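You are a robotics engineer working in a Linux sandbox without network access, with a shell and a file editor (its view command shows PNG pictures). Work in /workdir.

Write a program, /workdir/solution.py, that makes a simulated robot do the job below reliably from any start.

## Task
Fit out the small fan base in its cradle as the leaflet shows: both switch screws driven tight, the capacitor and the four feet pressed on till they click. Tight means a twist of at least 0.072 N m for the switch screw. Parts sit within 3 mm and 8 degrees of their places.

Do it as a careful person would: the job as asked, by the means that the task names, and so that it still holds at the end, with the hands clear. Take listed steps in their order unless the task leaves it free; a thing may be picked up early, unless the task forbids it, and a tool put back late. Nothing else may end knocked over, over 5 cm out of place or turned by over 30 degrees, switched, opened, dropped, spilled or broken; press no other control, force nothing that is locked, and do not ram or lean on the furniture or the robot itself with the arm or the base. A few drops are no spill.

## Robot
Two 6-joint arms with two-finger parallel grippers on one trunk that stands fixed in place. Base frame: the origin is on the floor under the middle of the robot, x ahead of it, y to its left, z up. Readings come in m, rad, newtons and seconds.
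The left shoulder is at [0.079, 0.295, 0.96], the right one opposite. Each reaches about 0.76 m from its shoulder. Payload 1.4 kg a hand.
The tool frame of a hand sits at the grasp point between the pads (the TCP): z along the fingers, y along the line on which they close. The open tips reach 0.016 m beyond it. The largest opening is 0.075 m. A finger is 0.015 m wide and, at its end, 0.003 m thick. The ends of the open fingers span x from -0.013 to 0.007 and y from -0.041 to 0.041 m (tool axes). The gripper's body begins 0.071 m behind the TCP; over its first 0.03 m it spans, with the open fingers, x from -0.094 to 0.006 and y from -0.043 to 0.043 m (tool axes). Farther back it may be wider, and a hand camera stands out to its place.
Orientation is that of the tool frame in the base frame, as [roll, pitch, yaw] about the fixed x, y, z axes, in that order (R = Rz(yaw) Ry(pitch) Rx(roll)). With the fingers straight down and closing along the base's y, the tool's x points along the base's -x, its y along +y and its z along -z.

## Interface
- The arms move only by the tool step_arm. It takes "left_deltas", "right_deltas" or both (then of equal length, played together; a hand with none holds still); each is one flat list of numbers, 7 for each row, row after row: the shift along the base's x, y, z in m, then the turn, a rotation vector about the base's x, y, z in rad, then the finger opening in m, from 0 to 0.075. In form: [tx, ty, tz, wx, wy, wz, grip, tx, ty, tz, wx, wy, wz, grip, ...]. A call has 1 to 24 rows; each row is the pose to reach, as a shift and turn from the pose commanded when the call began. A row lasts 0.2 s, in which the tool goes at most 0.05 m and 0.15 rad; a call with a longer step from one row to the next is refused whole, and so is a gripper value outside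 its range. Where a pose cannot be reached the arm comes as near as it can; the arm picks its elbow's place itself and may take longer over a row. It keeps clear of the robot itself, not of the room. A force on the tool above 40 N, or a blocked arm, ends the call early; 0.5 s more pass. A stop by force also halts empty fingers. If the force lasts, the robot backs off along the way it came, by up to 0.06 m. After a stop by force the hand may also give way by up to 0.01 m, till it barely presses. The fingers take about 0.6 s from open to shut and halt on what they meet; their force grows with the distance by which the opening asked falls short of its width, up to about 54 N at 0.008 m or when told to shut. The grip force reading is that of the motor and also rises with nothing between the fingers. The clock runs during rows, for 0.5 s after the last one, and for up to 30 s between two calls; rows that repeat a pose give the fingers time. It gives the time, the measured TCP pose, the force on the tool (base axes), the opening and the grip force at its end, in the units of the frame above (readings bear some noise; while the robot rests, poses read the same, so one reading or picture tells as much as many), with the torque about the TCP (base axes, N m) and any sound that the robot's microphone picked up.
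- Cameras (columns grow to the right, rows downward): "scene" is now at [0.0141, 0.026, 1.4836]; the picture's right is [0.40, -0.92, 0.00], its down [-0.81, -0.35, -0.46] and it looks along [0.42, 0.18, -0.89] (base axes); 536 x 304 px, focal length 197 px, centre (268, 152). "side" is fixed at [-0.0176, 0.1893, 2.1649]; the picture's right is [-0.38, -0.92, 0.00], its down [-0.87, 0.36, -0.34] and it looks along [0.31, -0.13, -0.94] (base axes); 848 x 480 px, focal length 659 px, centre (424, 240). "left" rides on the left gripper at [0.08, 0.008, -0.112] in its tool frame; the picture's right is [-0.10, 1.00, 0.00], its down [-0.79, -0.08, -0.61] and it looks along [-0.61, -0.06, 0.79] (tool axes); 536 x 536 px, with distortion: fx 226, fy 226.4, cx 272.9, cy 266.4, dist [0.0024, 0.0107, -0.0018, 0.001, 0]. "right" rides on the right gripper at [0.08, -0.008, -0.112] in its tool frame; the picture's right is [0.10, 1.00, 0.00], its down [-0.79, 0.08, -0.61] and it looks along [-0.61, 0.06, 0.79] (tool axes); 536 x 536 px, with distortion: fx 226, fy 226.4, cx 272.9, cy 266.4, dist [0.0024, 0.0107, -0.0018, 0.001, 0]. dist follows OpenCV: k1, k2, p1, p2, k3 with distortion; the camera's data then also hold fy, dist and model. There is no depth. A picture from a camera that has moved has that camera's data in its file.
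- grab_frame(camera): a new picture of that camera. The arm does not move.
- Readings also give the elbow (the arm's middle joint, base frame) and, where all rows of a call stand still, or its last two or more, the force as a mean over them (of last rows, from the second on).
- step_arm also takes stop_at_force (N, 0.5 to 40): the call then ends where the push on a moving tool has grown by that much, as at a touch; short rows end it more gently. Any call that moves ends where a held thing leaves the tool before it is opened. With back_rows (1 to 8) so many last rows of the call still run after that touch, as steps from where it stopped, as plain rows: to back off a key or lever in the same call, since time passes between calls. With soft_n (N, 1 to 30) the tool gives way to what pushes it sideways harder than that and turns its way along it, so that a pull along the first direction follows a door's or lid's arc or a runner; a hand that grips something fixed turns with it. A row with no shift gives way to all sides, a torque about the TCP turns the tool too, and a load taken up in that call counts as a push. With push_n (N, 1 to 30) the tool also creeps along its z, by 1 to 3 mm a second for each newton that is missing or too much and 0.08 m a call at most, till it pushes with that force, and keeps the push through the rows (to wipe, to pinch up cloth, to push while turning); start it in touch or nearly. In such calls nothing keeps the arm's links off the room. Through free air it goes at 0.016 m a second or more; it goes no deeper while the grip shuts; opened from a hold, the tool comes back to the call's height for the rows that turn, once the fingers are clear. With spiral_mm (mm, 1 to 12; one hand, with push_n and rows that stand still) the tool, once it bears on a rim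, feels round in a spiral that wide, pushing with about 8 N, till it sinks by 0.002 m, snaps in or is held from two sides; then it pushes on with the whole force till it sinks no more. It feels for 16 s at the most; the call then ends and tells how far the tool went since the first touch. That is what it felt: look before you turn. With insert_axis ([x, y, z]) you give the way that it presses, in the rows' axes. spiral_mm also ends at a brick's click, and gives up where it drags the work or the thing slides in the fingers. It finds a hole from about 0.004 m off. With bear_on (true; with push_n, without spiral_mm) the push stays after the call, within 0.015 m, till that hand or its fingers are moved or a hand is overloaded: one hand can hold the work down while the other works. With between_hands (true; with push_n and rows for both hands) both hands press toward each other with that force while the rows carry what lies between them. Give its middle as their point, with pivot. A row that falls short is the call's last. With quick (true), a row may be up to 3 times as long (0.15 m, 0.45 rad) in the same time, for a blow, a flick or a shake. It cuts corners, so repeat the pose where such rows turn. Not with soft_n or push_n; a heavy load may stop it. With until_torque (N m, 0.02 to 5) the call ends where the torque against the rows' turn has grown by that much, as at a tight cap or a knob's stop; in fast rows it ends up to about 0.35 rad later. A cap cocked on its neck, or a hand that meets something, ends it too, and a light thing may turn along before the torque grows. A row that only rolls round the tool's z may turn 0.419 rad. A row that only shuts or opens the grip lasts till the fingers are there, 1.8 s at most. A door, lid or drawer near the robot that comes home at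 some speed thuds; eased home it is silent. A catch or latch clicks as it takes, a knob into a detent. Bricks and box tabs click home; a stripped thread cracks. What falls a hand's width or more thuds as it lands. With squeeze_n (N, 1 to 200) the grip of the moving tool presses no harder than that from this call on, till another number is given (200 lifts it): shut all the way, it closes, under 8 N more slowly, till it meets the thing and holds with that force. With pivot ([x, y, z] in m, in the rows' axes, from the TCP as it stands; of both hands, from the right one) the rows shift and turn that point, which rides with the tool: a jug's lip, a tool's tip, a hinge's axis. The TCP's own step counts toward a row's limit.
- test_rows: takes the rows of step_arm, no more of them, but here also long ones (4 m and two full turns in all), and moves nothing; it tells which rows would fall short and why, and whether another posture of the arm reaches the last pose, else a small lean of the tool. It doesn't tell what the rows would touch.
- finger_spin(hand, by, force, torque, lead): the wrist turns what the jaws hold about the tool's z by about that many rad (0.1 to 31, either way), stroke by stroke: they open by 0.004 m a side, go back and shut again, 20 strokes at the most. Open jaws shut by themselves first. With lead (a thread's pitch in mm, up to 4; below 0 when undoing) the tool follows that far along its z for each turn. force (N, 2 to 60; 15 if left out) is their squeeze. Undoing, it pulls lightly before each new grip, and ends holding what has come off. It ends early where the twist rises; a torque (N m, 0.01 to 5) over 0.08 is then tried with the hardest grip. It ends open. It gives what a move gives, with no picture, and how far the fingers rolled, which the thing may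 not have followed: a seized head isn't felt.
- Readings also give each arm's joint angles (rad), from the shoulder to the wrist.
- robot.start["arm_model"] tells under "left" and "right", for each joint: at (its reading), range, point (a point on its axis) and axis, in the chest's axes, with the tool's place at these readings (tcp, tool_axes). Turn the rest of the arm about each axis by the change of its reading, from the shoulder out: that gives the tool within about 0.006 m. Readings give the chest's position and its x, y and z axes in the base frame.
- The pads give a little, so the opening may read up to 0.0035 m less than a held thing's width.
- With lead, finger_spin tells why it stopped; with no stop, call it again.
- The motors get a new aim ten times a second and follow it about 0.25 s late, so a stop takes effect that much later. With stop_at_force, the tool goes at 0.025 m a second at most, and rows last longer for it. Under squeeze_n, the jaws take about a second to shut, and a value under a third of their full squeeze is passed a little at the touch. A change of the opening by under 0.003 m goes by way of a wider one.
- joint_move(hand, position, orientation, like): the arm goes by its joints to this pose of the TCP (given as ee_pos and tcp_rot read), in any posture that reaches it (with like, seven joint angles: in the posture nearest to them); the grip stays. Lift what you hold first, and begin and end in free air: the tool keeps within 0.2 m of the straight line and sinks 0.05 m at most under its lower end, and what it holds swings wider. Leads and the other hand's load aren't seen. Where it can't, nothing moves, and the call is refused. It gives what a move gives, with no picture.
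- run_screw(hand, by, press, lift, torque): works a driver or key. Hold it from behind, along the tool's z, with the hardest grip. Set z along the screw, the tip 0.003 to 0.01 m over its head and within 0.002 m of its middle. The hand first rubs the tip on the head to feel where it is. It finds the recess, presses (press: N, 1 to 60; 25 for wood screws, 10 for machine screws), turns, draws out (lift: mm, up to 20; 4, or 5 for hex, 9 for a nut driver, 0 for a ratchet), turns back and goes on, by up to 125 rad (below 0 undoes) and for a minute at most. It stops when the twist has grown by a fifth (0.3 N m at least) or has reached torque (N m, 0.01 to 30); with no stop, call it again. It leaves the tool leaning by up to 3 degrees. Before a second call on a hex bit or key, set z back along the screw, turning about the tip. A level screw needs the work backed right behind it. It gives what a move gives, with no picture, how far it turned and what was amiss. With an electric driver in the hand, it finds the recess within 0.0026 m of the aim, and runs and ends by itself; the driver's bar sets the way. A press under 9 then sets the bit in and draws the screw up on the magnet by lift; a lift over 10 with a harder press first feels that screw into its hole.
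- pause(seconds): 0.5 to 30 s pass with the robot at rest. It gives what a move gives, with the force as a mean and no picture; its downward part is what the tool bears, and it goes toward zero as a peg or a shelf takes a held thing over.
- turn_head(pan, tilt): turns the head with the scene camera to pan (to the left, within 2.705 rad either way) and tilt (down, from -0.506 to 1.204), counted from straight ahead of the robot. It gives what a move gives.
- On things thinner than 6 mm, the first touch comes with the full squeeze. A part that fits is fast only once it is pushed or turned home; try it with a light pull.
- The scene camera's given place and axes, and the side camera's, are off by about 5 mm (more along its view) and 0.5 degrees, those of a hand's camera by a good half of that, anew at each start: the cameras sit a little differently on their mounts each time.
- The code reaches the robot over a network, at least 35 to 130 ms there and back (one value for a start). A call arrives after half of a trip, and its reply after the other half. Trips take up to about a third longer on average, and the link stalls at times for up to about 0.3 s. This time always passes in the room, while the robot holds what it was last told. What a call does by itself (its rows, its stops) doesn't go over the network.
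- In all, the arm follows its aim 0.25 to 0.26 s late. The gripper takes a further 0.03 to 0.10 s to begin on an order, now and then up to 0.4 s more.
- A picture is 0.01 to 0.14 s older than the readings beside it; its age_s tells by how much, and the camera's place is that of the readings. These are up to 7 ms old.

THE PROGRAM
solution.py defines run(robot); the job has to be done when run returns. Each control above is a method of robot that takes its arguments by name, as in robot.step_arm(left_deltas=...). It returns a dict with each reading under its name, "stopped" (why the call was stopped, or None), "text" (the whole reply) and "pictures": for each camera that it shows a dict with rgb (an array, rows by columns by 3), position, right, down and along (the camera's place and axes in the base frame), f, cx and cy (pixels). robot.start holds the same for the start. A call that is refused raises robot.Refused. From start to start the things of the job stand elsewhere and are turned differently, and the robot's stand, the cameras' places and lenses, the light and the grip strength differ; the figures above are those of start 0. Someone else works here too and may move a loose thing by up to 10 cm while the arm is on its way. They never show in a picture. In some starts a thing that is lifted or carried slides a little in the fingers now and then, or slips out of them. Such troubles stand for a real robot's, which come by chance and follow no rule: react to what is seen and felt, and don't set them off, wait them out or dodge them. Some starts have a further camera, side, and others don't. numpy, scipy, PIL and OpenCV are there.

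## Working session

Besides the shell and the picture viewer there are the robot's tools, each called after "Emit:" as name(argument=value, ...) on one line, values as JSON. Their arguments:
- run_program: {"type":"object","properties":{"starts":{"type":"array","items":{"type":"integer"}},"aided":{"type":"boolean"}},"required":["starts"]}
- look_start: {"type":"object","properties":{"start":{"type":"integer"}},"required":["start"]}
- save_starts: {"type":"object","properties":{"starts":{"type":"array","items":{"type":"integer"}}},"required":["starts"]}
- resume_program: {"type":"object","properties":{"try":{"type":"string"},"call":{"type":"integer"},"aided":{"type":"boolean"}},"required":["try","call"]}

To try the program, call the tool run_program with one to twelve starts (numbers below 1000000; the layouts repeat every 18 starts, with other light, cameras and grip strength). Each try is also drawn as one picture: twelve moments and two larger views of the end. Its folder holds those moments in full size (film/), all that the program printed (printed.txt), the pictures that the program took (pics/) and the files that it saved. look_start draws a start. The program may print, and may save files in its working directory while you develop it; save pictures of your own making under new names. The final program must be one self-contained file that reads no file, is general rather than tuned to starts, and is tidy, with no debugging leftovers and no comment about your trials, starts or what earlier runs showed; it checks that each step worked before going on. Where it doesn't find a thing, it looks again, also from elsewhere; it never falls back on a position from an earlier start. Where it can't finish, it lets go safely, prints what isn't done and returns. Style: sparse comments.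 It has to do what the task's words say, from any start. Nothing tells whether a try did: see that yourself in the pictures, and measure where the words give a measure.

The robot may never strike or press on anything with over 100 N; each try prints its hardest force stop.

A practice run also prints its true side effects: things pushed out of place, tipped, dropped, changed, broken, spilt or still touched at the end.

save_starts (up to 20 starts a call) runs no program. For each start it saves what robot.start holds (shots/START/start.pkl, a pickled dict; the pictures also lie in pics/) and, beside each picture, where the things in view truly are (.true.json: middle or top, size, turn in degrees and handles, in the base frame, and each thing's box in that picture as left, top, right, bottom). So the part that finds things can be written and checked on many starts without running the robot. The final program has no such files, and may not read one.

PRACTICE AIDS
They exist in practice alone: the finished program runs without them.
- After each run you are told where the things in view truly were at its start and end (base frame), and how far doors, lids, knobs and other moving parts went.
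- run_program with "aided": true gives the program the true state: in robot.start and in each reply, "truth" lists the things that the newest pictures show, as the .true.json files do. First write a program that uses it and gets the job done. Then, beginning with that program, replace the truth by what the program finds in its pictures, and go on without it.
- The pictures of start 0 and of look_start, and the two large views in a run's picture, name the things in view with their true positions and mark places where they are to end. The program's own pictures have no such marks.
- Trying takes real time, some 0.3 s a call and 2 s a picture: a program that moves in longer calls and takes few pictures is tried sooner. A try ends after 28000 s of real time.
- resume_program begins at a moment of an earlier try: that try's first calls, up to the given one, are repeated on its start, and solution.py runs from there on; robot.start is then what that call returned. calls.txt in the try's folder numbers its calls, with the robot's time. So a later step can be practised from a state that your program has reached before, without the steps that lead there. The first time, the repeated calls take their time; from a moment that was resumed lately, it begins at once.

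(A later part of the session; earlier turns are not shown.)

```bash
cd /workdir; cat src/plan.py src/handle.py
```

```text
# ---------------------------------------------------------------- choosing grips

def grip_costs(bench, arm, thing, T, slack, grips=None, least=0.001):
    """For each grip of the thing at the pose T the least cost of having the hand there, and the tool's pose for it."""
    G, width = grips or thing.kind.grips[:2]
    tools = T @ thing.kind.turns[:, None] @ G
    cost = np.full(tools.shape[:2], np.inf)
    ok = (abs(tools[..., 2, 1]) < (0.7 if grips else 0.125)) & (tools[..., 2, 2] < 0.05)
    room, elbow = np.zeros((2,) + ok.shape)
    q, room[ok] = arm.reach(tools[ok])
    elbow[ok] = q[:, 2]
    for w in np.unique(width):
        some = (room > 0.01) & (width == w)
        if some.any():
            hand, balls = tools[some], hand_balls(round((w + slack) / MM), arm.side)
            tips, behind = (bench.room(arm, hand, balls[(balls[:, 2] > -0.015) == near], but=thing, alone=True) for near in (True, False))
            clear = np.minimum(tips, behind)
            eye = hand[:, :3, :3] @ unit(arm.lens[:3, 3])
            awkward = (np.arccos(-hand[:, 2, 2].clip(-1, 1)) / 0.9) ** 2 + 30 * hand[:, 2, 1] ** 2 + 7 * np.maximum(0, 1.05 - elbow[some]) ** 2
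            cramped = 1.5 * np.maximum(0, 1 - room[some] / 0.2) ** 2 + 1.5 * np.maximum(0, 1 - clear / 0.004) ** 2 + 4 * (clear < 0.001)
            cramped += 3 * (least > 0) * np.maximum(0, 1 - behind / 0.012) ** 2
            blind = 1 - eye[:, 2] + 15 * np.maximum(0, eye[:, 2] - thing.kind.steepest)
            cost[some] = np.where(clear < least, np.inf, awkward + cramped + blind)
    for who, R in thing.misses if T is thing.T else []:
        cost += 4 * (who == arm.name) * np.exp((np.sum(tools[..., :3, :3] * R, (-1, -2)) - 3) / 0.2)
    best = cost.argmin(0)
    return cost.min(0), tools[best, np.arange(len(G))]


def seat_costs(bench, arm, thing, seat, grips=None, least=-0.001):
    """As grip_costs for the part in its seat; where that is hard on the hand, it may let go a little above it or aslant."""
    options = []
    for drop, lean in seat.ways:
        cost, tools = grip_costs(bench, arm, thing, shifted(bench.base @ seat.T @ pose(rot(-EY * lean)), EZ * drop), 0.005, grips, least)
        options.append((cost + drop * 120 + lean * 15, tools, np.full(len(cost), drop)))
    cost, tools, drops = (np.array(column) for column in zip(*options))
    best = cost.argmin(0), np.arange(cost.shape[1])
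    return cost[best], tools[best], drops[best]


def spare_spots(bench, thing):
    """Free places on the bench within easy reach of the left arm, of the right arm and of both."""
    grid = apply(bench.base, [(x, y, 0.004) for x in np.arange(bench.front, 0.1, 0.01) for y in np.arange(-0.42, 0.3, 0.01)])
    ball = np.zeros((1, 4))
    saved, bench.ceiling = bench.ceiling, 0
    free = np.minimum(bench.room(None, [pose(None, p) for p in grid], ball, but=thing, alone=True), bench.clutter.bare(grid) + 0.005) - thing.shape.ball[3]
    bench.ceiling = saved
    cramped = 3 * np.maximum(0, 0.03 - free) + 10 * (free < 0.008)
    away = [np.linalg.norm(grid[:, :2] - arm.root[:2], axis=1) for arm in bench.arms]
    scores = [abs(away[0] - 0.38), abs(away[1] - 0.38), np.maximum(*away)]
    return [grid[k] for k in {(score + cramped).argmin() for score in scores} if free[k] > 0.008]


class Move:
    """One arm takes the thing by a grip and brings the tool to a pose; the thing lies in the rest, or is in its seat if that is None."""

    def __init__(self, cost, arm, G, width, take, put=None, rest=None, drop=0.0):
        self.cost, self.arm, self.G, self.width, self.take, self.put, self.rest, self.drop = cost, arm, G, width, take, put, rest, drop
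        self.slack, self.room, self.rough = 0.009, 0.001, False


def next_move(bench, thing, seat, relays=True):
    """The first move of the cheapest way to the seat, which may lead over up to three spare places."""
    G, width, own = thing.kind.grips
    here = [grip_costs(bench, arm, thing, thing.T, 0.009) for arm in bench.arms]
    there = [seat_costs(bench, arm, thing, seat) for arm in bench.arms]
    start, goal = np.array([h[0] for h in here]) + own, np.array([t[0] for t in there])
    a, g = np.unravel_index((start + goal).argmin(), start.shape)
    best = Move((start + goal)[a, g], bench.arms[a], G[g], width[g], here[a][1][g], there[a][1][g], None, there[a][2][g])
    if relays and best.cost > 6 and np.isfinite(start).any():
        stops = []
        for spot in spare_spots(bench, thing):
            for index, rest in enumerate(thing.kind.rests[:None if thing.rest else 1]):
                period = 2 * math.pi / (len(thing.kind.turns) if abs(rest[2, 2]) > 0.99 else 1)
                for yaw in np.arange(0, period - 1e-6, math.pi / 6):
                    both = [grip_costs(bench, arm, thing, flat(spot[0], spot[1], TABLE, yaw) @ rest, 0.009) for arm in bench.arms]
                    stops.append((np.array([b[0] for b in both]), [b[1] for b in both], index))
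        costs = np.array([s[0].ravel() for s in stops]).reshape(len(stops), start.size)
        fare = np.tile(own, 2) + 1.5
        onward = (costs + goal.ravel() + fare).min(1)
        links = np.array([(costs + row + fare).min(1) for row in costs]).reshape(len(stops), len(stops))
        for _ in range(2 if stops else 0):
            onward = np.minimum(onward, (links + onward).min(1))
        total = costs + start.ravel() + onward[:, None]
        if stops and total.min() < best.cost:
            k, a, g = np.unravel_index(total.argmin(), (len(stops),) + start.shape)
            best = Move(total.min(), bench.arms[a], G[g], width[g], here[a][1][g], stops[k][1][a][g], stops[k][2])
    return best if np.isfinite(best.cost) else None


def surface(shape, step):
    pts = []
    for face in (f for faces in shape.faces for f in faces):
        n = int(np.linalg.norm(face - face[0], axis=1).max() / step) + 2
        u, v = np.indices((n, n)).reshape(2, -1, 1) / (n - 1)
        pts += [face[0] + u * (a - face[0] + v * (b - a)) for a, b in zip(face[1:], face[2:])]
    pts = np.vstack(pts)
    return pts[np.unique(np.round(pts / step), axis=0, return_index=True)[1]]


def pinch(bench, arm, thing):
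    """The best way to nip a thing that no proper grip can get at, found by sampling round the best so far."""
    size, rng = thing.shape.ball[3], bench.rng
    pts = apply(thing.T, surface(thing.shape, size / 10))
    top = np.r_[thing.at[:2], pts[:, 2].max() - 0.003]
    heading = math.atan2(*(top - arm.root)[1::-1])

    def poses(x):
        tools = np.tile(np.eye(4), (len(x), 1, 1))
        tools[:, :3, :3] = Rotation.from_euler('ZYX', x[:, :3] + (heading, 0, 0)).as_matrix() @ DOWN
        tools[:, :3, 3] = top + x[:, 3:] * size - tools[:, :3, 2] * 0.012
        return tools

    def rate(x):
        tools = poses(x)
        q, spare = arm.reach(tools)
        merit, width, clear = np.minimum(0, spare - 0.02) * 100 - 50, np.zeros(len(x)), np.zeros(len(x))
        for k in np.nonzero(spare > 0)[0]:
            p = apply(inv(tools[k]), pts) / MM
            inside = pad_overlap(p[:, ::2])
            if (inside > 0).sum() > 3:
                ends, near = np.sort(p[inside > 0, 1])[[0, 1, 2, -3, -2, -1]], p[inside > -3, 1]
                tools[k], width[k] = tools[k] @ pose(None, EY * (near.max() + near.min()) / 2 * MM), np.ptp(near) * MM
                bite = min(inside[s * (p[:, 1] - ends.mean()) > 0.36 * np.ptp(p[inside > -6, 1])].max(initial=-3) for s in (1, -1))
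                axes = abs(tools[k][:3, 1] @ thing.T[:3, :3])
                askew = math.acos(min(1, max(math.hypot(*axes[:2]), axes[2]) if thing.kind.round else axes.max()))
                merit[k] = min(bite, 4) - 3 * max(0, 2.5 - bite) - (askew / 0.4) ** 2 - 20 * max(0, askew - 0.55) - 4 * max(0, 0.65 - q[k, 2])
                merit[k] -= 30 * (width[k] > 0.06)
        gaps = np.ceil(width / 0.002) * 2 + 4
        for gap in np.unique(gaps[width > 0]):
            some = (gaps == gap) & (width > 0)
            clear[some] = bench.room(arm, tools[some], hand_balls(int(gap), arm.side), but=thing, alone=True) / MM
        merit += np.minimum(clear, 2) + 0.3 * np.minimum(clear, 6) + np.minimum(0, arm.reach(tools)[1] - 0.02) * 100
        for who, R in thing.misses:
            merit -= 2 * (who == arm.name) * np.exp((np.sum(tools[:, :3, :3] * R, (1, 2)) - 3) / 0.1)
        return merit, tools, width, clear * MM

    x = rng.uniform(-1, 1, (40000, 6)) * (3.1, 1.2, 0.7, 0.4, 0.4, 0.1)
    x = x[arm.reach(poses(x))[1] > 0][:400]
    if not len(x):
        return None
    merit = rate(x)[0]
    for spread in np.geomspace(0.25, 0.02, 12):
        keep = np.argsort(-merit)[:max(5, int(spread * 160))]
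        new = x[rng.choice(keep, 300)] + rng.normal(0, spread, (300, 6)) * (1, 0.6, 1, 1, 1, 0.6)
        x, merit = np.vstack([x[keep], new]), np.r_[merit[keep], rate(new)[0]]
    merit, tool, width, clear = (r[0] for r in rate(x[[merit.argmax()]]))
    move = Move(10 - merit, arm, inv(thing.T) @ tool, width, tool)
    move.slack, move.room, move.rough = 0.006, min(clear, 0.001) - 0.001, True
    return move if merit > -12 else None


def any_move(bench, thing):
    """A move that only gets the thing into a hand, to be laid down somewhere handier."""
    G, width, own = thing.kind.grips
    moves = []
    for arm in bench.arms:
        cost, tools = grip_costs(bench, arm, thing, thing.T, 0.009)
        g = (cost + own).argmin()
        moves.append(Move(cost[g] + own[g], arm, G[g], width[g], tools[g]))
    if min(move.cost for move in moves) > 9:
        moves += [move for move in (pinch(bench, arm, thing) for arm in bench.arms) if move]
    best = min(moves, key=lambda move: move.cost)
    if not np.isfinite(best.cost):
        raise Trouble('the %s is out of reach' % thing.name)
    return best


def choose(bench, seat):
    """Which loose part goes to the seat, and its first move; parts of a kind are shared out among their seats."""
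    for arm in bench.arms:
        arm.fix = np.eye(4)
    seats = [seat] + [s for s in SEATS if s.name == seat.name and s is not seat and not s.done]
    loose = [t for t in bench.things if t.name == seat.name and t.T is not None and not t.fitted]
    if len(loose) < len(seats):
        raise Trouble('a %s is not to be found' % seat.name)
    order = (0,)
    if len(loose) > 1:
        here = [[grip_costs(bench, arm, t, t.T, 0.009)[0] for arm in bench.arms] for t in loose]
        there = [[seat_costs(bench, arm, loose[0], s)[0] for arm in bench.arms] for s in seats]
        costs = np.array([[min(15, (np.array(h) + t + loose[0].kind.grips[2]).min()) for t in there] for h in here])
        costs[:, 0] -= [50 * (math.dist(t.at, apply(bench.base @ seat.T, t.kind.middle)) < 0.02) for t in loose]
        order = min(itertools.permutations(range(len(loose)), len(seats)), key=lambda p: sum(costs[i][k] for k, i in enumerate(p)) + 0.01 * costs[p[0]][0])
    thing = loose[order[0]]
    move = next_move(bench, thing, seat)
    if move is None or len(thing.misses) > 1 and move.cost > 12:
        if not any(np.isfinite(seat_costs(bench, arm, thing, seat)[0]).any() for arm in bench.arms):
            raise Trouble('no hand can get at the seat of the ' + seat.name)
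        move = any_move(bench, thing)
    return thing, move


class Seat:
    """A part's place in the base. depth: how far it goes down after it first meets something. drop: how high it may be let go.
    near: the height under which it is surely in."""

    def __init__(self, name, x, y, z, depth, near, drop=0.0, clicks=False, fine=0.75, push=1.0, leans=()):
        self.name, self.T, self.done, self.fast = name, flat(x * MM, y * MM, z * MM), False, False
        self.depth, self.near, self.clicks, self.fine, self.push = depth * MM, near * MM, clicks, fine, push
        self.ways = [(d * MM, 0) for d in np.linspace(0, drop, 4 if drop else 1)] + [(lean * 0.01, lean) for lean in leans]


SEATS = ([Seat(colour + ' key', -34, y, FLOOR - 12.5, 12.5, 2.5, 4) for colour, y in (('red', 33), ('white', 11), ('yellow', -11), ('blue', -33))]
         + [Seat('switch', -34, 0, BOSS, 8.6, 2, leans=(0.05, 0.1))]
         + [Seat('screw', -34, y, BOSS - 4.3, 7.3, 2, fine=0.6, push=0.6) for y in (61, -61)]
         + [Seat('capacitor', 18, -47, FLOOR, 9, 5, clicks=True), Seat('terminal', 6, 8, FLOOR, 10, 2.5, 3), Seat('weight', 18, 55, FLOOR, 13, 2.5, 3),
            Seat('grommet', 73.65, 0, 62.4, 17.6, 2.5, 10), Seat('plate', 0, 0, POST, 3.2, 1.2)]
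         + [Seat('foot', x, y, RIM - 11.5, 11.5, 5.5, clicks=True, fine=0.6) for x, y in POSTS])


# ---------------------------------------------------------------- taking, carrying and fitting

def nearest_turn(kind, T, like):
    """Of the poses that look the same as T the one nearest to another."""
    if kind.round:
        x = T[:3, :3].T @ like[:3, 0]
        return T @ flat(0, 0, 0, math.atan2(x[1], x[0]))
    return max((T @ turn for turn in kind.turns), key=lambda S: np.trace(S[:3, :3].T @ like[:3, :3]))


def best_fit(view, shape, starts, stiff, prior, reaches=(4, 3, 2, 1.5, 1.5)):
    return max((fit_edges(shape, T, [view], stiff, reaches, prior) for T in starts), key=lambda fit: fit.score)


def unhide(view, T):
    view.hiders = [h for h in view.hiders if h[1] is not T]


def shows(view, shape, T):
    """The share of the shape's edges that the picture could show."""
    return len(view.visible(shape, T)) / max(1, len(shape.seen(apply(inv(T), view.T[:3, 3]))))


def presence(view, thing, T):
    """The share of the thing's outline in the picture that is filled with its colour."""
    mask = paint(view, np.zeros(view.odd.shape, np.uint8), thing.shape, T)
    y, x = np.nonzero(cv2.erode(mask, np.ones((3, 3))))
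    y, x = y[::1 + len(y) // 300], x[::1 + len(y) // 300]
    ok = ~view.hidden(view.on_level(np.c_[x, y], apply(T, thing.kind.middle)[2])) if len(x) else np.zeros(0, bool)
    return np.mean((view.odd[y, x] & np.isin(view.colour[y, x], FAMILY[thing.kind.colour]))[ok]) if ok.sum() > 8 else 0.0


def refit(view, thing, prior, spread=()):
    """Fits of a lying thing from starts spread across the line of sight. Without the base in view, the camera's height is in doubt."""
    ray, doubt = unit(thing.at - view.T[:3, 3]), np.array([0.003, 0.003, 0.001 if view.share > 0.6 else 0.002])
    if thing.name == 'screw':
        glint, middle = Glint(view, thing.at, 0.009), pose(None, thing.at)
        turns = (0, -0.15, 0.15, -0.3, 0.3) if len(spread) and thing.rest == 1 else (0,)
        return [glint.match(middle @ flat(0, 0, 0, turn) @ inv(middle) @ thing.T, doubt) for turn in turns]
    side = unit(np.cross(ray, EZ))
    up = np.cross(side, ray)
    starts = [shifted(thing.T, u * side + v * doubt ** 2 * up / (doubt ** 2 @ up ** 2)) for u, v in ((0, 0), *spread)]
    return [fit_edges(thing.shape, T, [view], lying(thing.kind, prior, 0.003, 0.1, doubt[2]), (4, 3, 2, 1.5, 1.5), prior) for T in starts]


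def adopt(view, thing, T):
    """A thing on the bench stays at its height, so the rest is the hand's error."""
< truncated lines 260-488 >
...hing.rest = shifted(goal, off * (1, 1, 0)), rest
    say('set down', off * 1e3, thing.at, tru(thing.name.split()[-1], thing.at))
    return True


def aim(arm, goal, tip, hover, shift, lean, spin, tries):
    """Hold the tool so that lowering it by the shoulder brings it to the goal; tip is the point that counts."""
    lever = arm.tool()[:3, :3] @ tip
    moved = np.block([[np.eye(3), np.cross(lever, np.eye(3))], [np.zeros((3, 3)), np.eye(3)]])
    arc = moved @ arm.chain.jacobian(arm.q)[:, 1]
    along = np.eye(6) - np.outer(arc / arc[2] * (1, 1, 0, 1, 1, 1), np.eye(6)[2])
    return arm.settle(goal, leeway(np.eye(3), (shift, shift, 2), (lean, lean, spin)) @ along @ moved, np.eye(6)[2] * hover / 0.002, tries)


def press(arm, tip, forces):
    """Push down harder and harder; True at a click."""
    before = arm.clicks
    for force in forces:
        arm.dip(0.001, force, tip)
        say(' push', force, arm.clicks - before)
        if arm.clicks > before:
            return True
    return False


class Fitting:
    """Brings the thing that an arm holds into its seat, which it may be let go above by drop."""

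    def __init__(self, bench, arm, seat, goal, drop):
        self.bench, self.arm, self.thing, self.seat, self.goal, self.drop = bench, arm, arm.load, seat, goal, drop
        self.aside, self.touches = np.zeros(3), 0

    def tool(self, height):
        return shifted(self.goal, EZ * height + self.aside) @ inv(self.thing.held)

    def at(self, height):
        return self.arm.solve(self.tool(height))[0]

    @property
    def error(self):
        return (self.arm.tool() @ self.thing.held - self.goal)[:3, 3]

    @property
    def tip(self):
        return self.thing.held[:3, 3]

    def see(self, tag=None):
        self.view = watch_load(self.bench.look(self.arm))
        if tag:
            say(tag, untwist(inv(self.goal) @ self.arm.tool() @ self.thing.held)[3:] * 1e3, 'xyz', self.error * 1e3, 'base %.2f' % self.view.share,
                tru_in(self.bench, self.thing, self.goal), pic=(self.view, self.thing.shape, self.arm.tool() @ self.thing.held) if tag == ' stuck' else None)
        return self.error[2]

    def watched(self, height):
        self.see()
        return self.tool(height)

    def learn(self):
        """The camera tells little about the distance to the thing; the height at which it bears beside its seat does."""
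        ray = unit(self.tip - self.arm.lens[:3, 3])
        loose = np.outer(ray, ray) * (4 if self.thing.kind.round else 2) / (1 + 4 * self.touches) + np.diag([0.1, 0, 0.1])
        up = self.arm.tool()[2, :3]
        self.thing.held = shifted(self.thing.held, loose @ up / (up @ loose @ up + 0.3) * np.clip(self.seat.depth - self.error[2], -0.005, 0.005))
        self.touches += 1

    def lift(self):
        self.arm.follow([self.at(h) for h in np.linspace(self.error[2], self.seat.depth + 0.005, 3)[1:]], pace=0.3)

    def feel(self):
        """Set a stem down beside its hole on purpose, to learn where its end is."""
        arm, seat, side = self.arm, self.seat, upright_axes(self.tool(0))[:, 1] * 0.004
        self.aside = max((side, -side), key=lambda d: self.bench.room(arm, shifted(self.tool(seat.depth), d), arm.balls()[:-len(self.thing.shape.skin)], alone=True)[0])
        aim(arm, lambda: self.watched(seat.depth), self.tip, 0.004, 1.0, 30, 90, 5)
        height = self.error[2]
        for depth in (height - seat.depth + 0.001, 0.003, 0.003):
            arm.dip(depth)
            before, height = height, self.see(' feel')
            if before - height < 0.0008:
                self.touches = 0
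                self.learn()
                break
        self.lift()
        self.aside = np.zeros(3)

    def enter(self):
        arm, seat, size = self.arm, self.seat, self.thing.shape.ball[3]
        n = len(arm.dbg)
        off = aim(arm, lambda: self.watched(seat.depth), self.tip, 0.0035, seat.fine, min(30, 1.2 / size), 90 if self.thing.kind.round else min(25, 0.6 / size), 8)
        say(' aim %.1f n %d q2 %.2f' % (off, len(arm.dbg) - n, arm.q[2]), self.error * 1e3, 'aside', self.aside[:2] * 1e3)
        if off > 3:
            return False
        low = max(seat.depth - 0.006, self.drop - 0.001, -0.002)
        arm.dip(self.error[2] - low)
        height = self.see(' dip')
        if height > seat.depth + 0.002:
            arm.dip(height - low, 1.5, self.tip)
            height = self.see(' dip again')
        level = height
        for turn, force in enumerate(np.array([2.5, 4, 6]) * seat.push):
            if height < self.drop + seat.near or turn and height > seat.depth - 0.002:
                break
            arm.shake([arm.q, self.at(max(self.drop - 0.001, height - 0.005))], [0.9] * 4, -EZ * force, self.tip)
            height = self.see(' shaken')
        if height < self.drop + seat.near:
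            return True
        self.see(' stuck')
        if abs(height - level) < 0.0015 and level > seat.depth - (0.0015 if self.touches else 0.003):
            self.learn()
        return False

    def press(self):
        """True if the part is as good as home; a slanting finger may bear on something just before the click."""
        return press(self.arm, self.tip, (6, 10, 14)) or self.see(' no click') < 0.003

    def come_over(self):
        arm, seat = self.arm, self.seat
        heights = seat.depth + np.array([0.02, 0.03, 0.045, 0.06])
        high = next((h for h in heights if self.bench.room(arm, self.tool(h), alone=True)[0] > 0.012), heights[-1])
        if not self.bench.travel(arm, self.bench.raised(arm, self.at(seat.depth), high - seat.depth)):
            return False
        self.see()
        if self.bench.room(arm, self.tool(seat.depth + 0.008), alone=True)[0] < 0.006:
            arm.settle(lambda: self.watched(high), leeway(np.eye(3), (1.5, 1.5, 6), 30), tries=4)
        arm.follow([self.at(h) for h in np.linspace(high, seat.depth + 0.006, 4)[1:]], pace=0.3)
        return True

    def run(self):
        arm, seat, clicks = self.arm, self.seat, self.arm.clicks
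        for attempt in range(12):
            if attempt == 5:
                back_off(self.bench, arm)
                if self.bench.travel(arm, self.thing.gauged_at):
                    gauge(self.bench.look(arm))
            if attempt in (0, 5):
                self.aside = np.zeros(3)
                if not self.come_over():
                    return False
                if self.thing.kind.round:
                    self.feel()
            entered = self.enter()
            if (arm.clicks > clicks or entered and self.press()) if seat.clicks else entered:
                say('IN', self.thing.name, 'attempt', attempt)
                return True
            self.lift()
            self.aside = np.r_[COMPASS[attempt * 7 % 16], 0] * 0.0005 * math.sqrt(attempt if attempt < 5 else attempt - 4)
        back_off(self.bench, arm)
        return False


def push_home(bench, thing, forces):
    """Press on the thing's top with the tips of the shut fingers. True at a click."""
    top, G = EZ * thing.shape.hull[:, 2].max(), []
    for yaw, lean in itertools.product(np.arange(0, 2 * math.pi / len(thing.kind.turns), math.pi / 12), np.radians(np.arange(-50, 51, 10))):
        R = rot(EZ * yaw) @ rot(EY * lean) @ DOWN
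        G.append(pose(R, top - R @ (0.00575 if R[2, 0] < -0.01 else -0.0043 if R[2, 0] > 0.01 else 0.0007, 0, 0.016)))
    options = [(arm, *grip_costs(bench, arm, thing, thing.T, 0, (np.array(G), np.zeros(len(G))))) for arm in bench.arms]
    arm, cost, tools = min(options, key=lambda o: o[1].min())
    if not np.isfinite(cost.min()):
        return False
    tool = tools[cost.argmin()]
    tip = apply(inv(tool) @ thing.T, top)
    say('push home', thing.name, arm.name, 'cost %.1f tilt %.0f' % (cost.min(), math.degrees(math.acos(min(1, -tool[2, 2])))))

    def watched():
        bench.look(arm)
        return tool

    bench.park(bench.other(arm))
    if not bench.travel(arm, bench.raised(arm, arm.solve(tool)[0], 0.03), 0):
        return False
    arm.follow([arm.solve(shifted(watched(), EZ * 0.01))[0]], pace=0.3)
    clicks = arm.clicks
    if aim(arm, watched, tip, 0.007, 1.3, 50, 150, 5) < 3:
        arm.dip((arm.tool() - tool)[2, 3] + 0.001)
        if arm.clicks == clicks:
            press(arm, tip, forces)
        say(' pushed', (arm.tool() - watched())[:3, 3] * 1e3, arm.clicks - clicks)
    back_off(bench, arm, thing)
    return arm.clicks > clicks


def sits(view, thing):
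    """Whether the picture shows the thing down in its seat."""
    unhide(view, thing.T)
    stiff = [0.0006, 0.0006, 0.004, 0.04, 0.04, 0.001 if thing.kind.round else 0.03]
    fit = best_fit(view, thing.shape, [shifted(thing.T, EZ * h * MM) for h in (0, 3, 6, 9, 12)], stiff, thing.T)
    say('check', thing.name, 'share %.2f n %d base %.2f' % (fit.share, fit.count, view.share), untwist(inv(thing.T) @ fit.T) * 1e3, tru_in(None, thing, thing.T), pic=(view, thing.shape, fit.T))
    return fit.share > 0.6 and fit.count > 20 and (fit.T - thing.T)[2, 3] < 0.0025 and fit.T[2, 2] > math.cos(0.09)


def near_seat(views, thing):
    """The pose of a thing that has stayed on or near its seat, by these pictures together; None if it does not show there."""
    lean, pivot = min(0.45, 0.008 / thing.shape.ball[3]), pose(None, thing.kind.middle)
    ways = [(np.zeros(2), np.zeros(2))] + [(d * 0.003, d[::-1] * (-s, s)) for d in COMPASS[::2] for s in (0, lean)]
    starts = [thing.T @ pivot @ pose(rot((*turn, 0)), (*shift, h * MM)) @ inv(pivot) for shift, turn in ways for h in (0, 5, 10)]
    stiff = [0.003, 0.003, 0.005, 0.2, 0.2, 0.001 if thing.kind.round else 0.15]
    fit = max((fit_edges(thing.shape, T, views, stiff, (4, 3, 2, 1.5, 1.5)) for T in starts), key=lambda fit: fit.score)
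    say('near seat', thing.name, 'share %.2f n %d' % (fit.share, fit.count), untwist(inv(thing.T) @ fit.T) * 1e3, pic=[(view, thing.shape, fit.T) for view in views])
    return fit.T if fit.share > 0.55 and fit.count > 20 * len(views) else None


def check_seat(bench, arm, thing):
    """True if the thing sits. One that stands proud is pushed down; one that lies amiss is found anew."""
    if sits(bench.look(arm), thing):
        return True
    seat, at = thing.T, thing.at
    for last in (False, True):
        views = []
        for spin in (None, 1.1, -1.1):
            view = glance(bench, at, 0.14 + thing.shape.ball[3], show=thing.skin, spin=spin) if len(views) < 2 else None
            if view is not None:
                if sits(view, thing):
                    return True
                views.append(view)
        T = near_seat(views, thing) if views else None
        if T is None:
            try:
                recover(bench, thing, at, views)
            except Missing:
                thing.T = seat
            return math.dist(thing.at, at) < 0.002
        shift, turn = apply(T, thing.kind.middle) - at, np.linalg.norm(rotvec(T[:3, :3] @ seat[:3, :3].T))
        if np.linalg.norm(shift) < 0.0025 and turn < 0.1:
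            return True
        if last or thing.name == 'screw' or np.linalg.norm(shift[:2]) > 0.003 or turn > 0.2:
            thing.T, thing.rest = T, 0
            return False
        push_home(bench, thing, (3, 6))


def insert(bench, arm, seat):
    thing, clicks = arm.load, arm.clicks
    cost, tools, drop = seat_costs(bench, arm, thing, seat, (inv(thing.held)[None], np.array([thing.width])), -0.003)
    if not np.isfinite(cost[0]):
        say('held badly')
        return False
    goal = shifted(tools[0] @ thing.held, -EZ * drop[0])
    if not Fitting(bench, arm, seat, goal, drop[0]).run():
        return False
    release(bench, arm)
    thing.T = nearest_turn(thing.kind, bench.base @ seat.T, goal)
    if seat.clicks:
        seat.fast = arm.clicks > clicks or any(push_home(bench, thing, (6, 10, 14, 18)) for _ in range(2))
    thing.fitted = seat.fast or check_seat(bench, arm, thing)
    return thing.fitted


def put_aside(bench, arm):
    """Lay the load down wherever the hand can, at need tilted as it is held. True if it is known how it lies then."""
    thing, options = arm.load, []
    grips = inv(thing.held)[None], np.array([thing.width])
    rests = list(enumerate(thing.kind.rests + [thing.kind.resting((arm.tool() @ thing.held)[:3, :3])]))[thing.name == 'driver':]
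    for spot in spare_spots(bench, thing):
        for (index, rest), yaw in itertools.product(rests, np.arange(0, 2 * math.pi, math.pi / 6)):
            cost, tools = grip_costs(bench, arm, thing, flat(spot[0], spot[1], TABLE, yaw) @ rest, 0.009, grips, -0.001)
            options.append((cost[0] + 3 * (index > 0) + 12 * (index == rests[-1][0]), tools[0], index))
    for cost, tool, index in sorted(options, key=lambda o: o[0])[:12:3]:
        if np.isfinite(cost) and set_down(bench, arm, tool @ thing.held, index):
            return index < rests[-1][0]
    raise Trouble('there is no place to lay down the ' + thing.name)


def carry_out(bench, thing, move, seat=None):
    """Make the move and cope with what goes amiss. True if the thing has been taken."""
    arm = move.arm
    say('move', thing.name, arm.name, 'cost %.1f' % move.cost, 'tilt %.0f' % math.degrees(math.acos(min(1, -move.take[2, 2]))), move.rest, move.drop, 'rough' * move.rough)
    bench.park(bench.other(arm))
    try:
        if not take(bench, move, thing):
            return False
        if move.put is not None and move.rest is None:
            seat.done = insert(bench, arm, seat)
        elif move.put is not None and arm.reach(move.put @ inv(move.G) @ inv(thing.held))[1] > 0:
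            set_down(bench, arm, move.put @ inv(move.G), move.rest)
        if arm.load and (not put_aside(bench, arm) or move.rough):
            recover(bench, thing, thing.at)
    except Dropped:
        look_for_dropped(bench, arm)
    return True


def look_for_dropped(bench, arm):
    say('DROPPED')
    thing, near = arm.load, arm.tool()[:3, 3]
    thing.held = arm.load = None
    arm.anchor()
    back_off(bench, arm)
    recover(bench, thing, near)


def fit_part(bench, seat):
    for _ in range(12):
        carry_out(bench, *choose(bench, seat), seat)
        if seat.done:
            return
    raise Trouble('the %s does not go in' % seat.name)


def bring_feet_round(bench):
    """Fetch the feet that the hands could no longer get at once the plate is on."""
    ghosts = [Thing(seat.name, bench.base @ seat.T, 0) for seat in SEATS if seat.name in ('plate', 'foot')]
    for foot in [t for t in bench.things if t.name == 'foot']:
        for _ in range(4):
            for arm in bench.arms:
                arm.fix = np.eye(4)
            bench.things += ghosts
            cost = min(grip_costs(bench, arm, foot, foot.T, 0.009)[0].min() for arm in bench.arms)
            del bench.things[-len(ghosts):]
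            move = any_move(bench, foot) if cost > 6 else None
            if move is None or move.cost > cost - 1.5 or carry_out(bench, foot, move):
                break
```

```bash
cd /workdir; sed -n 46,282p src/handle.py
```

```text
def adopt(view, thing, T):
    """A thing on the bench stays at its height, so the rest is the hand's error."""
    sink = pose(None, EZ * (thing.at - apply(T, thing.kind.middle))[2] * (thing.name != 'plate'))
    thing.T, view.arm.fix = sink @ T, sink @ view.arm.fix


def confirm(bench, view, thing):
    """Correct the thing's pose by a close picture. False: it is not there. None: its place does not show."""
    unhide(view, thing.T)
    if shows(view, thing.shape, thing.T) < (0.25 if thing.name == 'plate' else 0.5):
        return None
    fits = refit(view, thing, thing.T, [*COMPASS[::4] * 0.0025, *COMPASS[1::2] * 0.004])
    if thing.name == 'screw':
        fit = max(fits, key=lambda fit: fit.score)
        ahead = lead(screw_ways([view], apply(fit.T, thing.kind.middle)), fit.T)
        there = fit.share > 0.5 and ahead > -6
        say('confirm screw', 'share %.2f lead %.1f base %.2f' % (fit.share, ahead, view.share), (fit.T - thing.T)[:3, 3] * 1e3, pic=(view, thing.shape, fit.T))
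    else:
        sort_colours(bench, view)
        fit, filled = max(((fit, presence(view, thing, fit.T)) for fit in fits), key=lambda f: f[0].score / max(f[0].count, 20) + f[1])
        say('confirm', thing.name, 'share %.2f presence %.2f base %.2f' % (fit.share, filled, view.share), (fit.T - thing.T)[:3, 3] * 1e3, pic=(view, thing.shape, fit.T))
        there = fit.share > 0.6 and filled > 0.2 or fit.share > 0.35 and filled > 0.55
        if there and fit.share < 0.8 and len(thing.kind.rests) > 1:
            T, at, thing.T = thing.T, thing.at, None
            there = not any(s.rest != thing.rest and math.dist(s.at, at) < 0.02 and s.score > 0.3 and s.share > fit.share + 0.15
                            for s in study(bench, view, [thing.name]))
            thing.T = T
    if there:
        adopt(view, thing, fit.T)
    return bool(there)


def leeway(R, shift, turn):
    """Weights for Arm.settle: what the tool may be off by along and about these axes (mm, mrad)."""
    return block_diag(R.T, R.T) / (np.r_[np.ones(3) * shift, np.ones(3) * turn] * 1e-3)[:, None]


def upright_axes(tool):
    """Axes with z up and y along the line on which the fingers close."""
    return flat(0, 0, 0, math.atan2(-tool[0, 1], tool[1, 1]))[:3, :3]


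def finger_room(bench, arm, tools, gap, but):
    return bench.room(arm, tools, hand_balls(round(gap / MM), arm.side), but=but, alone=True)


def way_out(bench, arm, tool, balls, but=None):
    """The direction, in the plane of the pads, in which the hand best backs off from the pose."""
    def merit(d):
        tools = np.array([shifted(tool, d * s) for s in (0.006, 0.012, 0.02, 0.03, 0.045, 0.06)])
        room = np.minimum(0.012, bench.room(arm, tools, balls, but=but, alone=True))
        return room.mean() + room.min() + 0.003 * d[2] - 0.001 * d @ tool[:3, 2] - 0.02 * np.mean(arm.reach(tools)[1] < 0)

    ways = [tool[:3, :3] @ (math.sin(a), 0, -math.cos(a)) for a in np.radians(np.arange(-90, 91, 10))]
    return max([d for d in ways if d[2] > 0.6] or [EZ], key=merit)


def back_off(bench, arm, but=None, least=0.03):
    """Leave a tight place, until there is room to travel."""
    tool = arm.tool()
    back = way_out(bench, arm, tool, arm.balls(), but)
    path = []
    for s in (0.005, 0.013, 0.02, 0.03, 0.045, 0.06, 0.08):
        q, room = arm.solve(shifted(tool, back * s))
        path.append(q if room > 0 else bench.raised(arm, arm.q, s))
        if s >= least and bench.room(arm, arm.tool(path[-1]), alone=True)[0] > 0.015:
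            break
    arm.follow(path, pace=0.5)


def take(bench, move, thing):
    """True if the hand has the thing; if not, the thing's place is known anew."""
    arm, first = move.arm, thing.T
    grip = inv(thing.T) @ move.take
    slack = next((s for s in (0.024, 0.02, 0.016, 0.012) if finger_room(bench, arm, move.take, move.width + s, thing)[0] > 0.004), move.slack)
    gap = min(move.width + slack, OPEN)
    back = way_out(bench, arm, move.take, hand_balls(round(gap / MM), arm.side), thing)
    above = max(0.006, (apply(thing.T, thing.shape.hull)[:, 2].max() + 0.004 - apply(move.take, (0, 0, 0.016))[2]) / back[2])

    def at(distance):
        return shifted(thing.T @ grip, back * distance)

    def room(*distances):
        return finger_room(bench, arm, [at(s) for s in distances], gap, thing).min()

    def watched(distance):
        view = bench.look(arm)
        unhide(view, thing.T)
        fit = refit(view, thing, first)[0]
        if fit.share > 0.5 and fit.count > 12 and shows(view, thing.shape, thing.T) > 0.25:
            adopt(view, thing, fit.T)
        watched.dbg = (view, thing.shape, thing.T), fit.share, view.share
        return at(distance)

    stops = [0, above, above + 0.018]
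    while room(stops[-1]) < 0.012 and len(stops) < 7 and arm.reach(at(stops[-1] + 0.015))[1] > 0:
        stops.append(stops[-1] + 0.015)
    thing.misses.append((arm.name, move.take[:3, :3]))
    if not bench.travel(arm, arm.solve(at(stops[-1]))[0], gap):
        return False
    view = bench.look(arm)
    there = confirm(bench, view, thing)
    if there is None:
        view = bench.look_at(arm, thing.at, 0.15 + thing.shape.ball[3], show=thing.skin)
        there = view is not None and confirm(bench, view, thing)
        if there is not False:
            if not bench.travel(arm, arm.solve(at(stops[-1]))[0]):
                return False
            bench.look(arm)
    if there is False:
        recover(bench, thing, thing.at, [view] if view else [])
        return False
    if arm.reach(at(0))[1] < 0 or room(0) < move.room - 0.002:
        say('grip no longer fits')
        thing.misses.pop()
        return False
    axes, n = upright_axes(move.take), len(arm.dbg)
    for near, far in reversed(list(zip(stops, stops[1:]))):
        tight = min(room(near, (near + far) / 2) + 0.002, 1 if near else slack / 2) / MM
        if tight < 7:
            arm.settle(lambda: watched(far), leeway(axes, (max(1.2, tight / 2.5), max(1.0, tight / 3.5), 4), 30), tries=6)
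        arm.follow([arm.solve(at(s))[0] for s in ((near + far) / 2, near + 0.001)], pace=0.3)
    off = arm.settle(lambda: watched(0), leeway(axes, np.array([1.3, 1.0, 1]) * thing.kind.ease, (35, 70, 40)), tries=10)
    slip = untwist(inv(at(0)) @ arm.tool())
    if off < 3 + move.rough:
        arm.fingers(0)
    say('take', thing.name, arm.name, 'q2 %.2f slack %.0f room %.0f off %.1f n %d' % (arm.q[2], slack * 1e3, tight, off, len(arm.dbg) - n), slip * 1e3,
        'gap %.1f of %.1f' % (arm.gap * 1e3, move.width * 1e3), 'share %.2f base %.2f' % watched.dbg[1:], pic=watched.dbg[0])
    if not (0.003 if move.rough else move.width - 0.005) < arm.gap < move.width + 0.002:
        arm.fingers(gap)
        arm.follow([arm.solve(at(s))[0] for s in stops[1:]], pace=0.4)
        return False
    thing.held, thing.T, thing.width, arm.load = inv(move.G @ twist(slip * (1, 0, 1, 0, 1, 0))), None, min(move.width, arm.gap + 0.003), thing
    thing.misses = []
    back_off(bench, arm)
    thing.gauged_at = arm.q
    if move.rough:
        gauge_pinched(bench.look(arm))
    elif not gauge(bench.look(arm)) and not thing.doubted:
        move.put, move.rough, thing.doubted = None, True, True
    return True


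def in_hand(thing, shifts, turns):
    """How firmly the pads fix the held thing's pose, for fit_edges: the ways it may shift and how far it may turn, in the tool's axes."""
    loose = block_diag(np.eye(3) * 0.0003 ** 2 + sum(np.outer(s, s) for s in shifts), np.diag(np.square(turns)))
    A = adjoint(pose(None, (0, 0, -0.01)) @ thing.held)
    stiff = A.T @ np.linalg.inv(loose) @ A
    stiff[5, 5] += 1e6 * thing.kind.round
    return stiff


def gauge(view):
    """See how the hand holds what it has taken. Along the line of sight, the grip itself tells more than the picture."""
    thing, P = view.arm.load, view.load
    unhide(view, P)
    across = unit(np.cross(EY, thing.held[:3, 3] - view.arm.lens[:3, 3]))
    starts = [view.tool @ shifted(thing.held, across * s * MM) for s in (0, -2, 2, -4, 4)]
    stiff = in_hand(thing, (across * 0.0015, EY * 0.0005), (0.02, 0.008 + 0.3 * thing.shape.ball[3] * (not thing.kind.round), 0.02 + 0.2 * thing.kind.round))
    fit = best_fit(view, thing.shape, starts, stiff, P)
    say('gauge', 'share %.2f n %d base %.2f' % (fit.share, fit.count, view.share), untwist(inv(view.tool) @ fit.T @ inv(thing.held)) * 1e3, pic=(view, thing.shape, fit.T))
    if fit.share < 0.55:
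        pivot, stiff = pose(None, apply(thing.held, thing.kind.middle)), in_hand(thing, (EX * 0.002, EZ * 0.002), (0.02, 0.15, 0.05))
        starts = [view.tool @ pivot @ pose(rot(EY * a)) @ inv(pivot) @ thing.held for a in (-0.9, -0.6, -0.3, 0.3, 0.6, 0.9)]
        other = best_fit(view, thing.shape, starts, stiff, None, (5, 4, 3, 2, 1.5, 1.5))
        say(' regauge', 'share %.2f n %d' % (other.share, other.count), untwist(inv(view.tool) @ other.T @ inv(thing.held)) * 1e3)
        fit = other if other.share > max(0.65, fit.share + 0.25) else fit
    if fit.share > 0.45:
        thing.held = inv(view.tool) @ fit.T
    return fit.share > 0.45


def gauge_pinched(view):
    """A nipped thing has either stayed as it lay or turned to lie flat between the pads."""
    thing, pivot = view.arm.load, pose(None, (0, 0, 0.012))
    unhide(view, view.load)
    y = thing.held[1, :3]
    axis = thing.held[:3, :3] @ unit(y * ((1, 1, 0) if thing.kind.round and abs(y[2]) < 0.7 else abs(y) == abs(y).max()))
    turn = unit(np.cross(axis, EY)) * math.acos(min(1, axis[1]))
    starts = [pivot @ pose(rot(turn * s)) @ inv(pivot) @ thing.held for s in (1, 0.5, 0)]
    stiff = in_hand(thing, np.eye(3) * 0.0015, (0.08, 0.08, 0.08))
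    fit = max((fit_edges(thing.shape, view.tool @ T, [view], stiff, (5, 4, 3, 2, 1.5, 1.5)) for T in starts), key=lambda fit: fit.score)
    say('gauge pinched', 'share %.2f n %d' % (fit.share, fit.count), 'turn', turn * 1e3, untwist(inv(view.tool) @ fit.T @ inv(thing.held)) * 1e3, pic=(view, thing.shape, fit.T))
    thing.held = inv(view.tool) @ fit.T if fit.share > 0.45 else starts[0]


def watch_load(view):
    """Follow the load if it has clearly slid or swung in the pads."""
    thing, P = view.arm.load, view.load
    unhide(view, P)
    still = fit_edges(thing.shape, P, [view], [1e-4] * 3 + [2e-3] * 3, (1.5, 1.5))
    if still.count > 40 and still.share < 0.7:
        down, pivot = -unit(view.tool[2, :3] * (1, 0, 1)), pose(None, (0, 0, 0.01))
        starts = [shifted(thing.held, down * s * MM) for s in (0, -3, 3, -6, 6)]
        starts += [pivot @ pose(rot(EY * a * min(0.15, 0.004 / thing.shape.ball[3]))) @ inv(pivot) @ thing.held for a in (-1, 1, -2, 2)]
        stiff = in_hand(thing, (down * 0.0025, EX * 0.0008, EZ * 0.0008), (0.02, 0.08, 0.02))
        fit = best_fit(view, thing.shape, [view.tool @ T for T in starts], stiff, P)
        if fit.share > max(0.75, still.share + 0.3):
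            say('SLID', 'share %.2f was %.2f n %d' % (fit.share, still.share, fit.count), untwist(inv(view.tool) @ fit.T @ inv(thing.held)) * 1e3, pic=(view, thing.shape, fit.T))
            thing.held = inv(view.tool) @ fit.T
    return view


def release(bench, arm):
    thing = arm.load
    arm.shake([arm.q], [0.6] * 2)
    thing.T, thing.held, arm.load = arm.tool() @ thing.held, None, None
    slack = next((s for s in (0.016, 0.012, 0.008) if finger_room(bench, arm, arm.tool(), thing.width + s, thing)[0] > 0.0015), 0.005)
    arm.fingers(thing.width + slack)
    back_off(bench, arm, thing)


def set_down(bench, arm, goal, rest):
    thing = arm.load

    def tool(height=0.0):
        return shifted(goal, EZ * height) @ inv(thing.held)

    if not bench.travel(arm, arm.solve(tool(0.025))[0]):
        return False
    arm.follow([arm.solve(tool(0.006))[0]], pace=0.3)
    watch_load(bench.look(arm))
    arm.settle(lambda: tool(0.004), leeway(np.eye(3), (4, 4, 2), (20, 20, 60)), tries=6)
    for _ in range(3):
        before = arm.tool()[2, 3]
        arm.dip(0.005)
        if before - arm.tool()[2, 3] < 0.002 and before < tool(0.005)[2, 3]:
            break
    off = (arm.tool() - tool())[:3, 3]
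    release(bench, arm)
    thing.T, thing.rest = shifted(goal, off * (1, 1, 0)), rest
    say('set down', off * 1e3, thing.at, tru(thing.name.split()[-1], thing.at))
    return True
```

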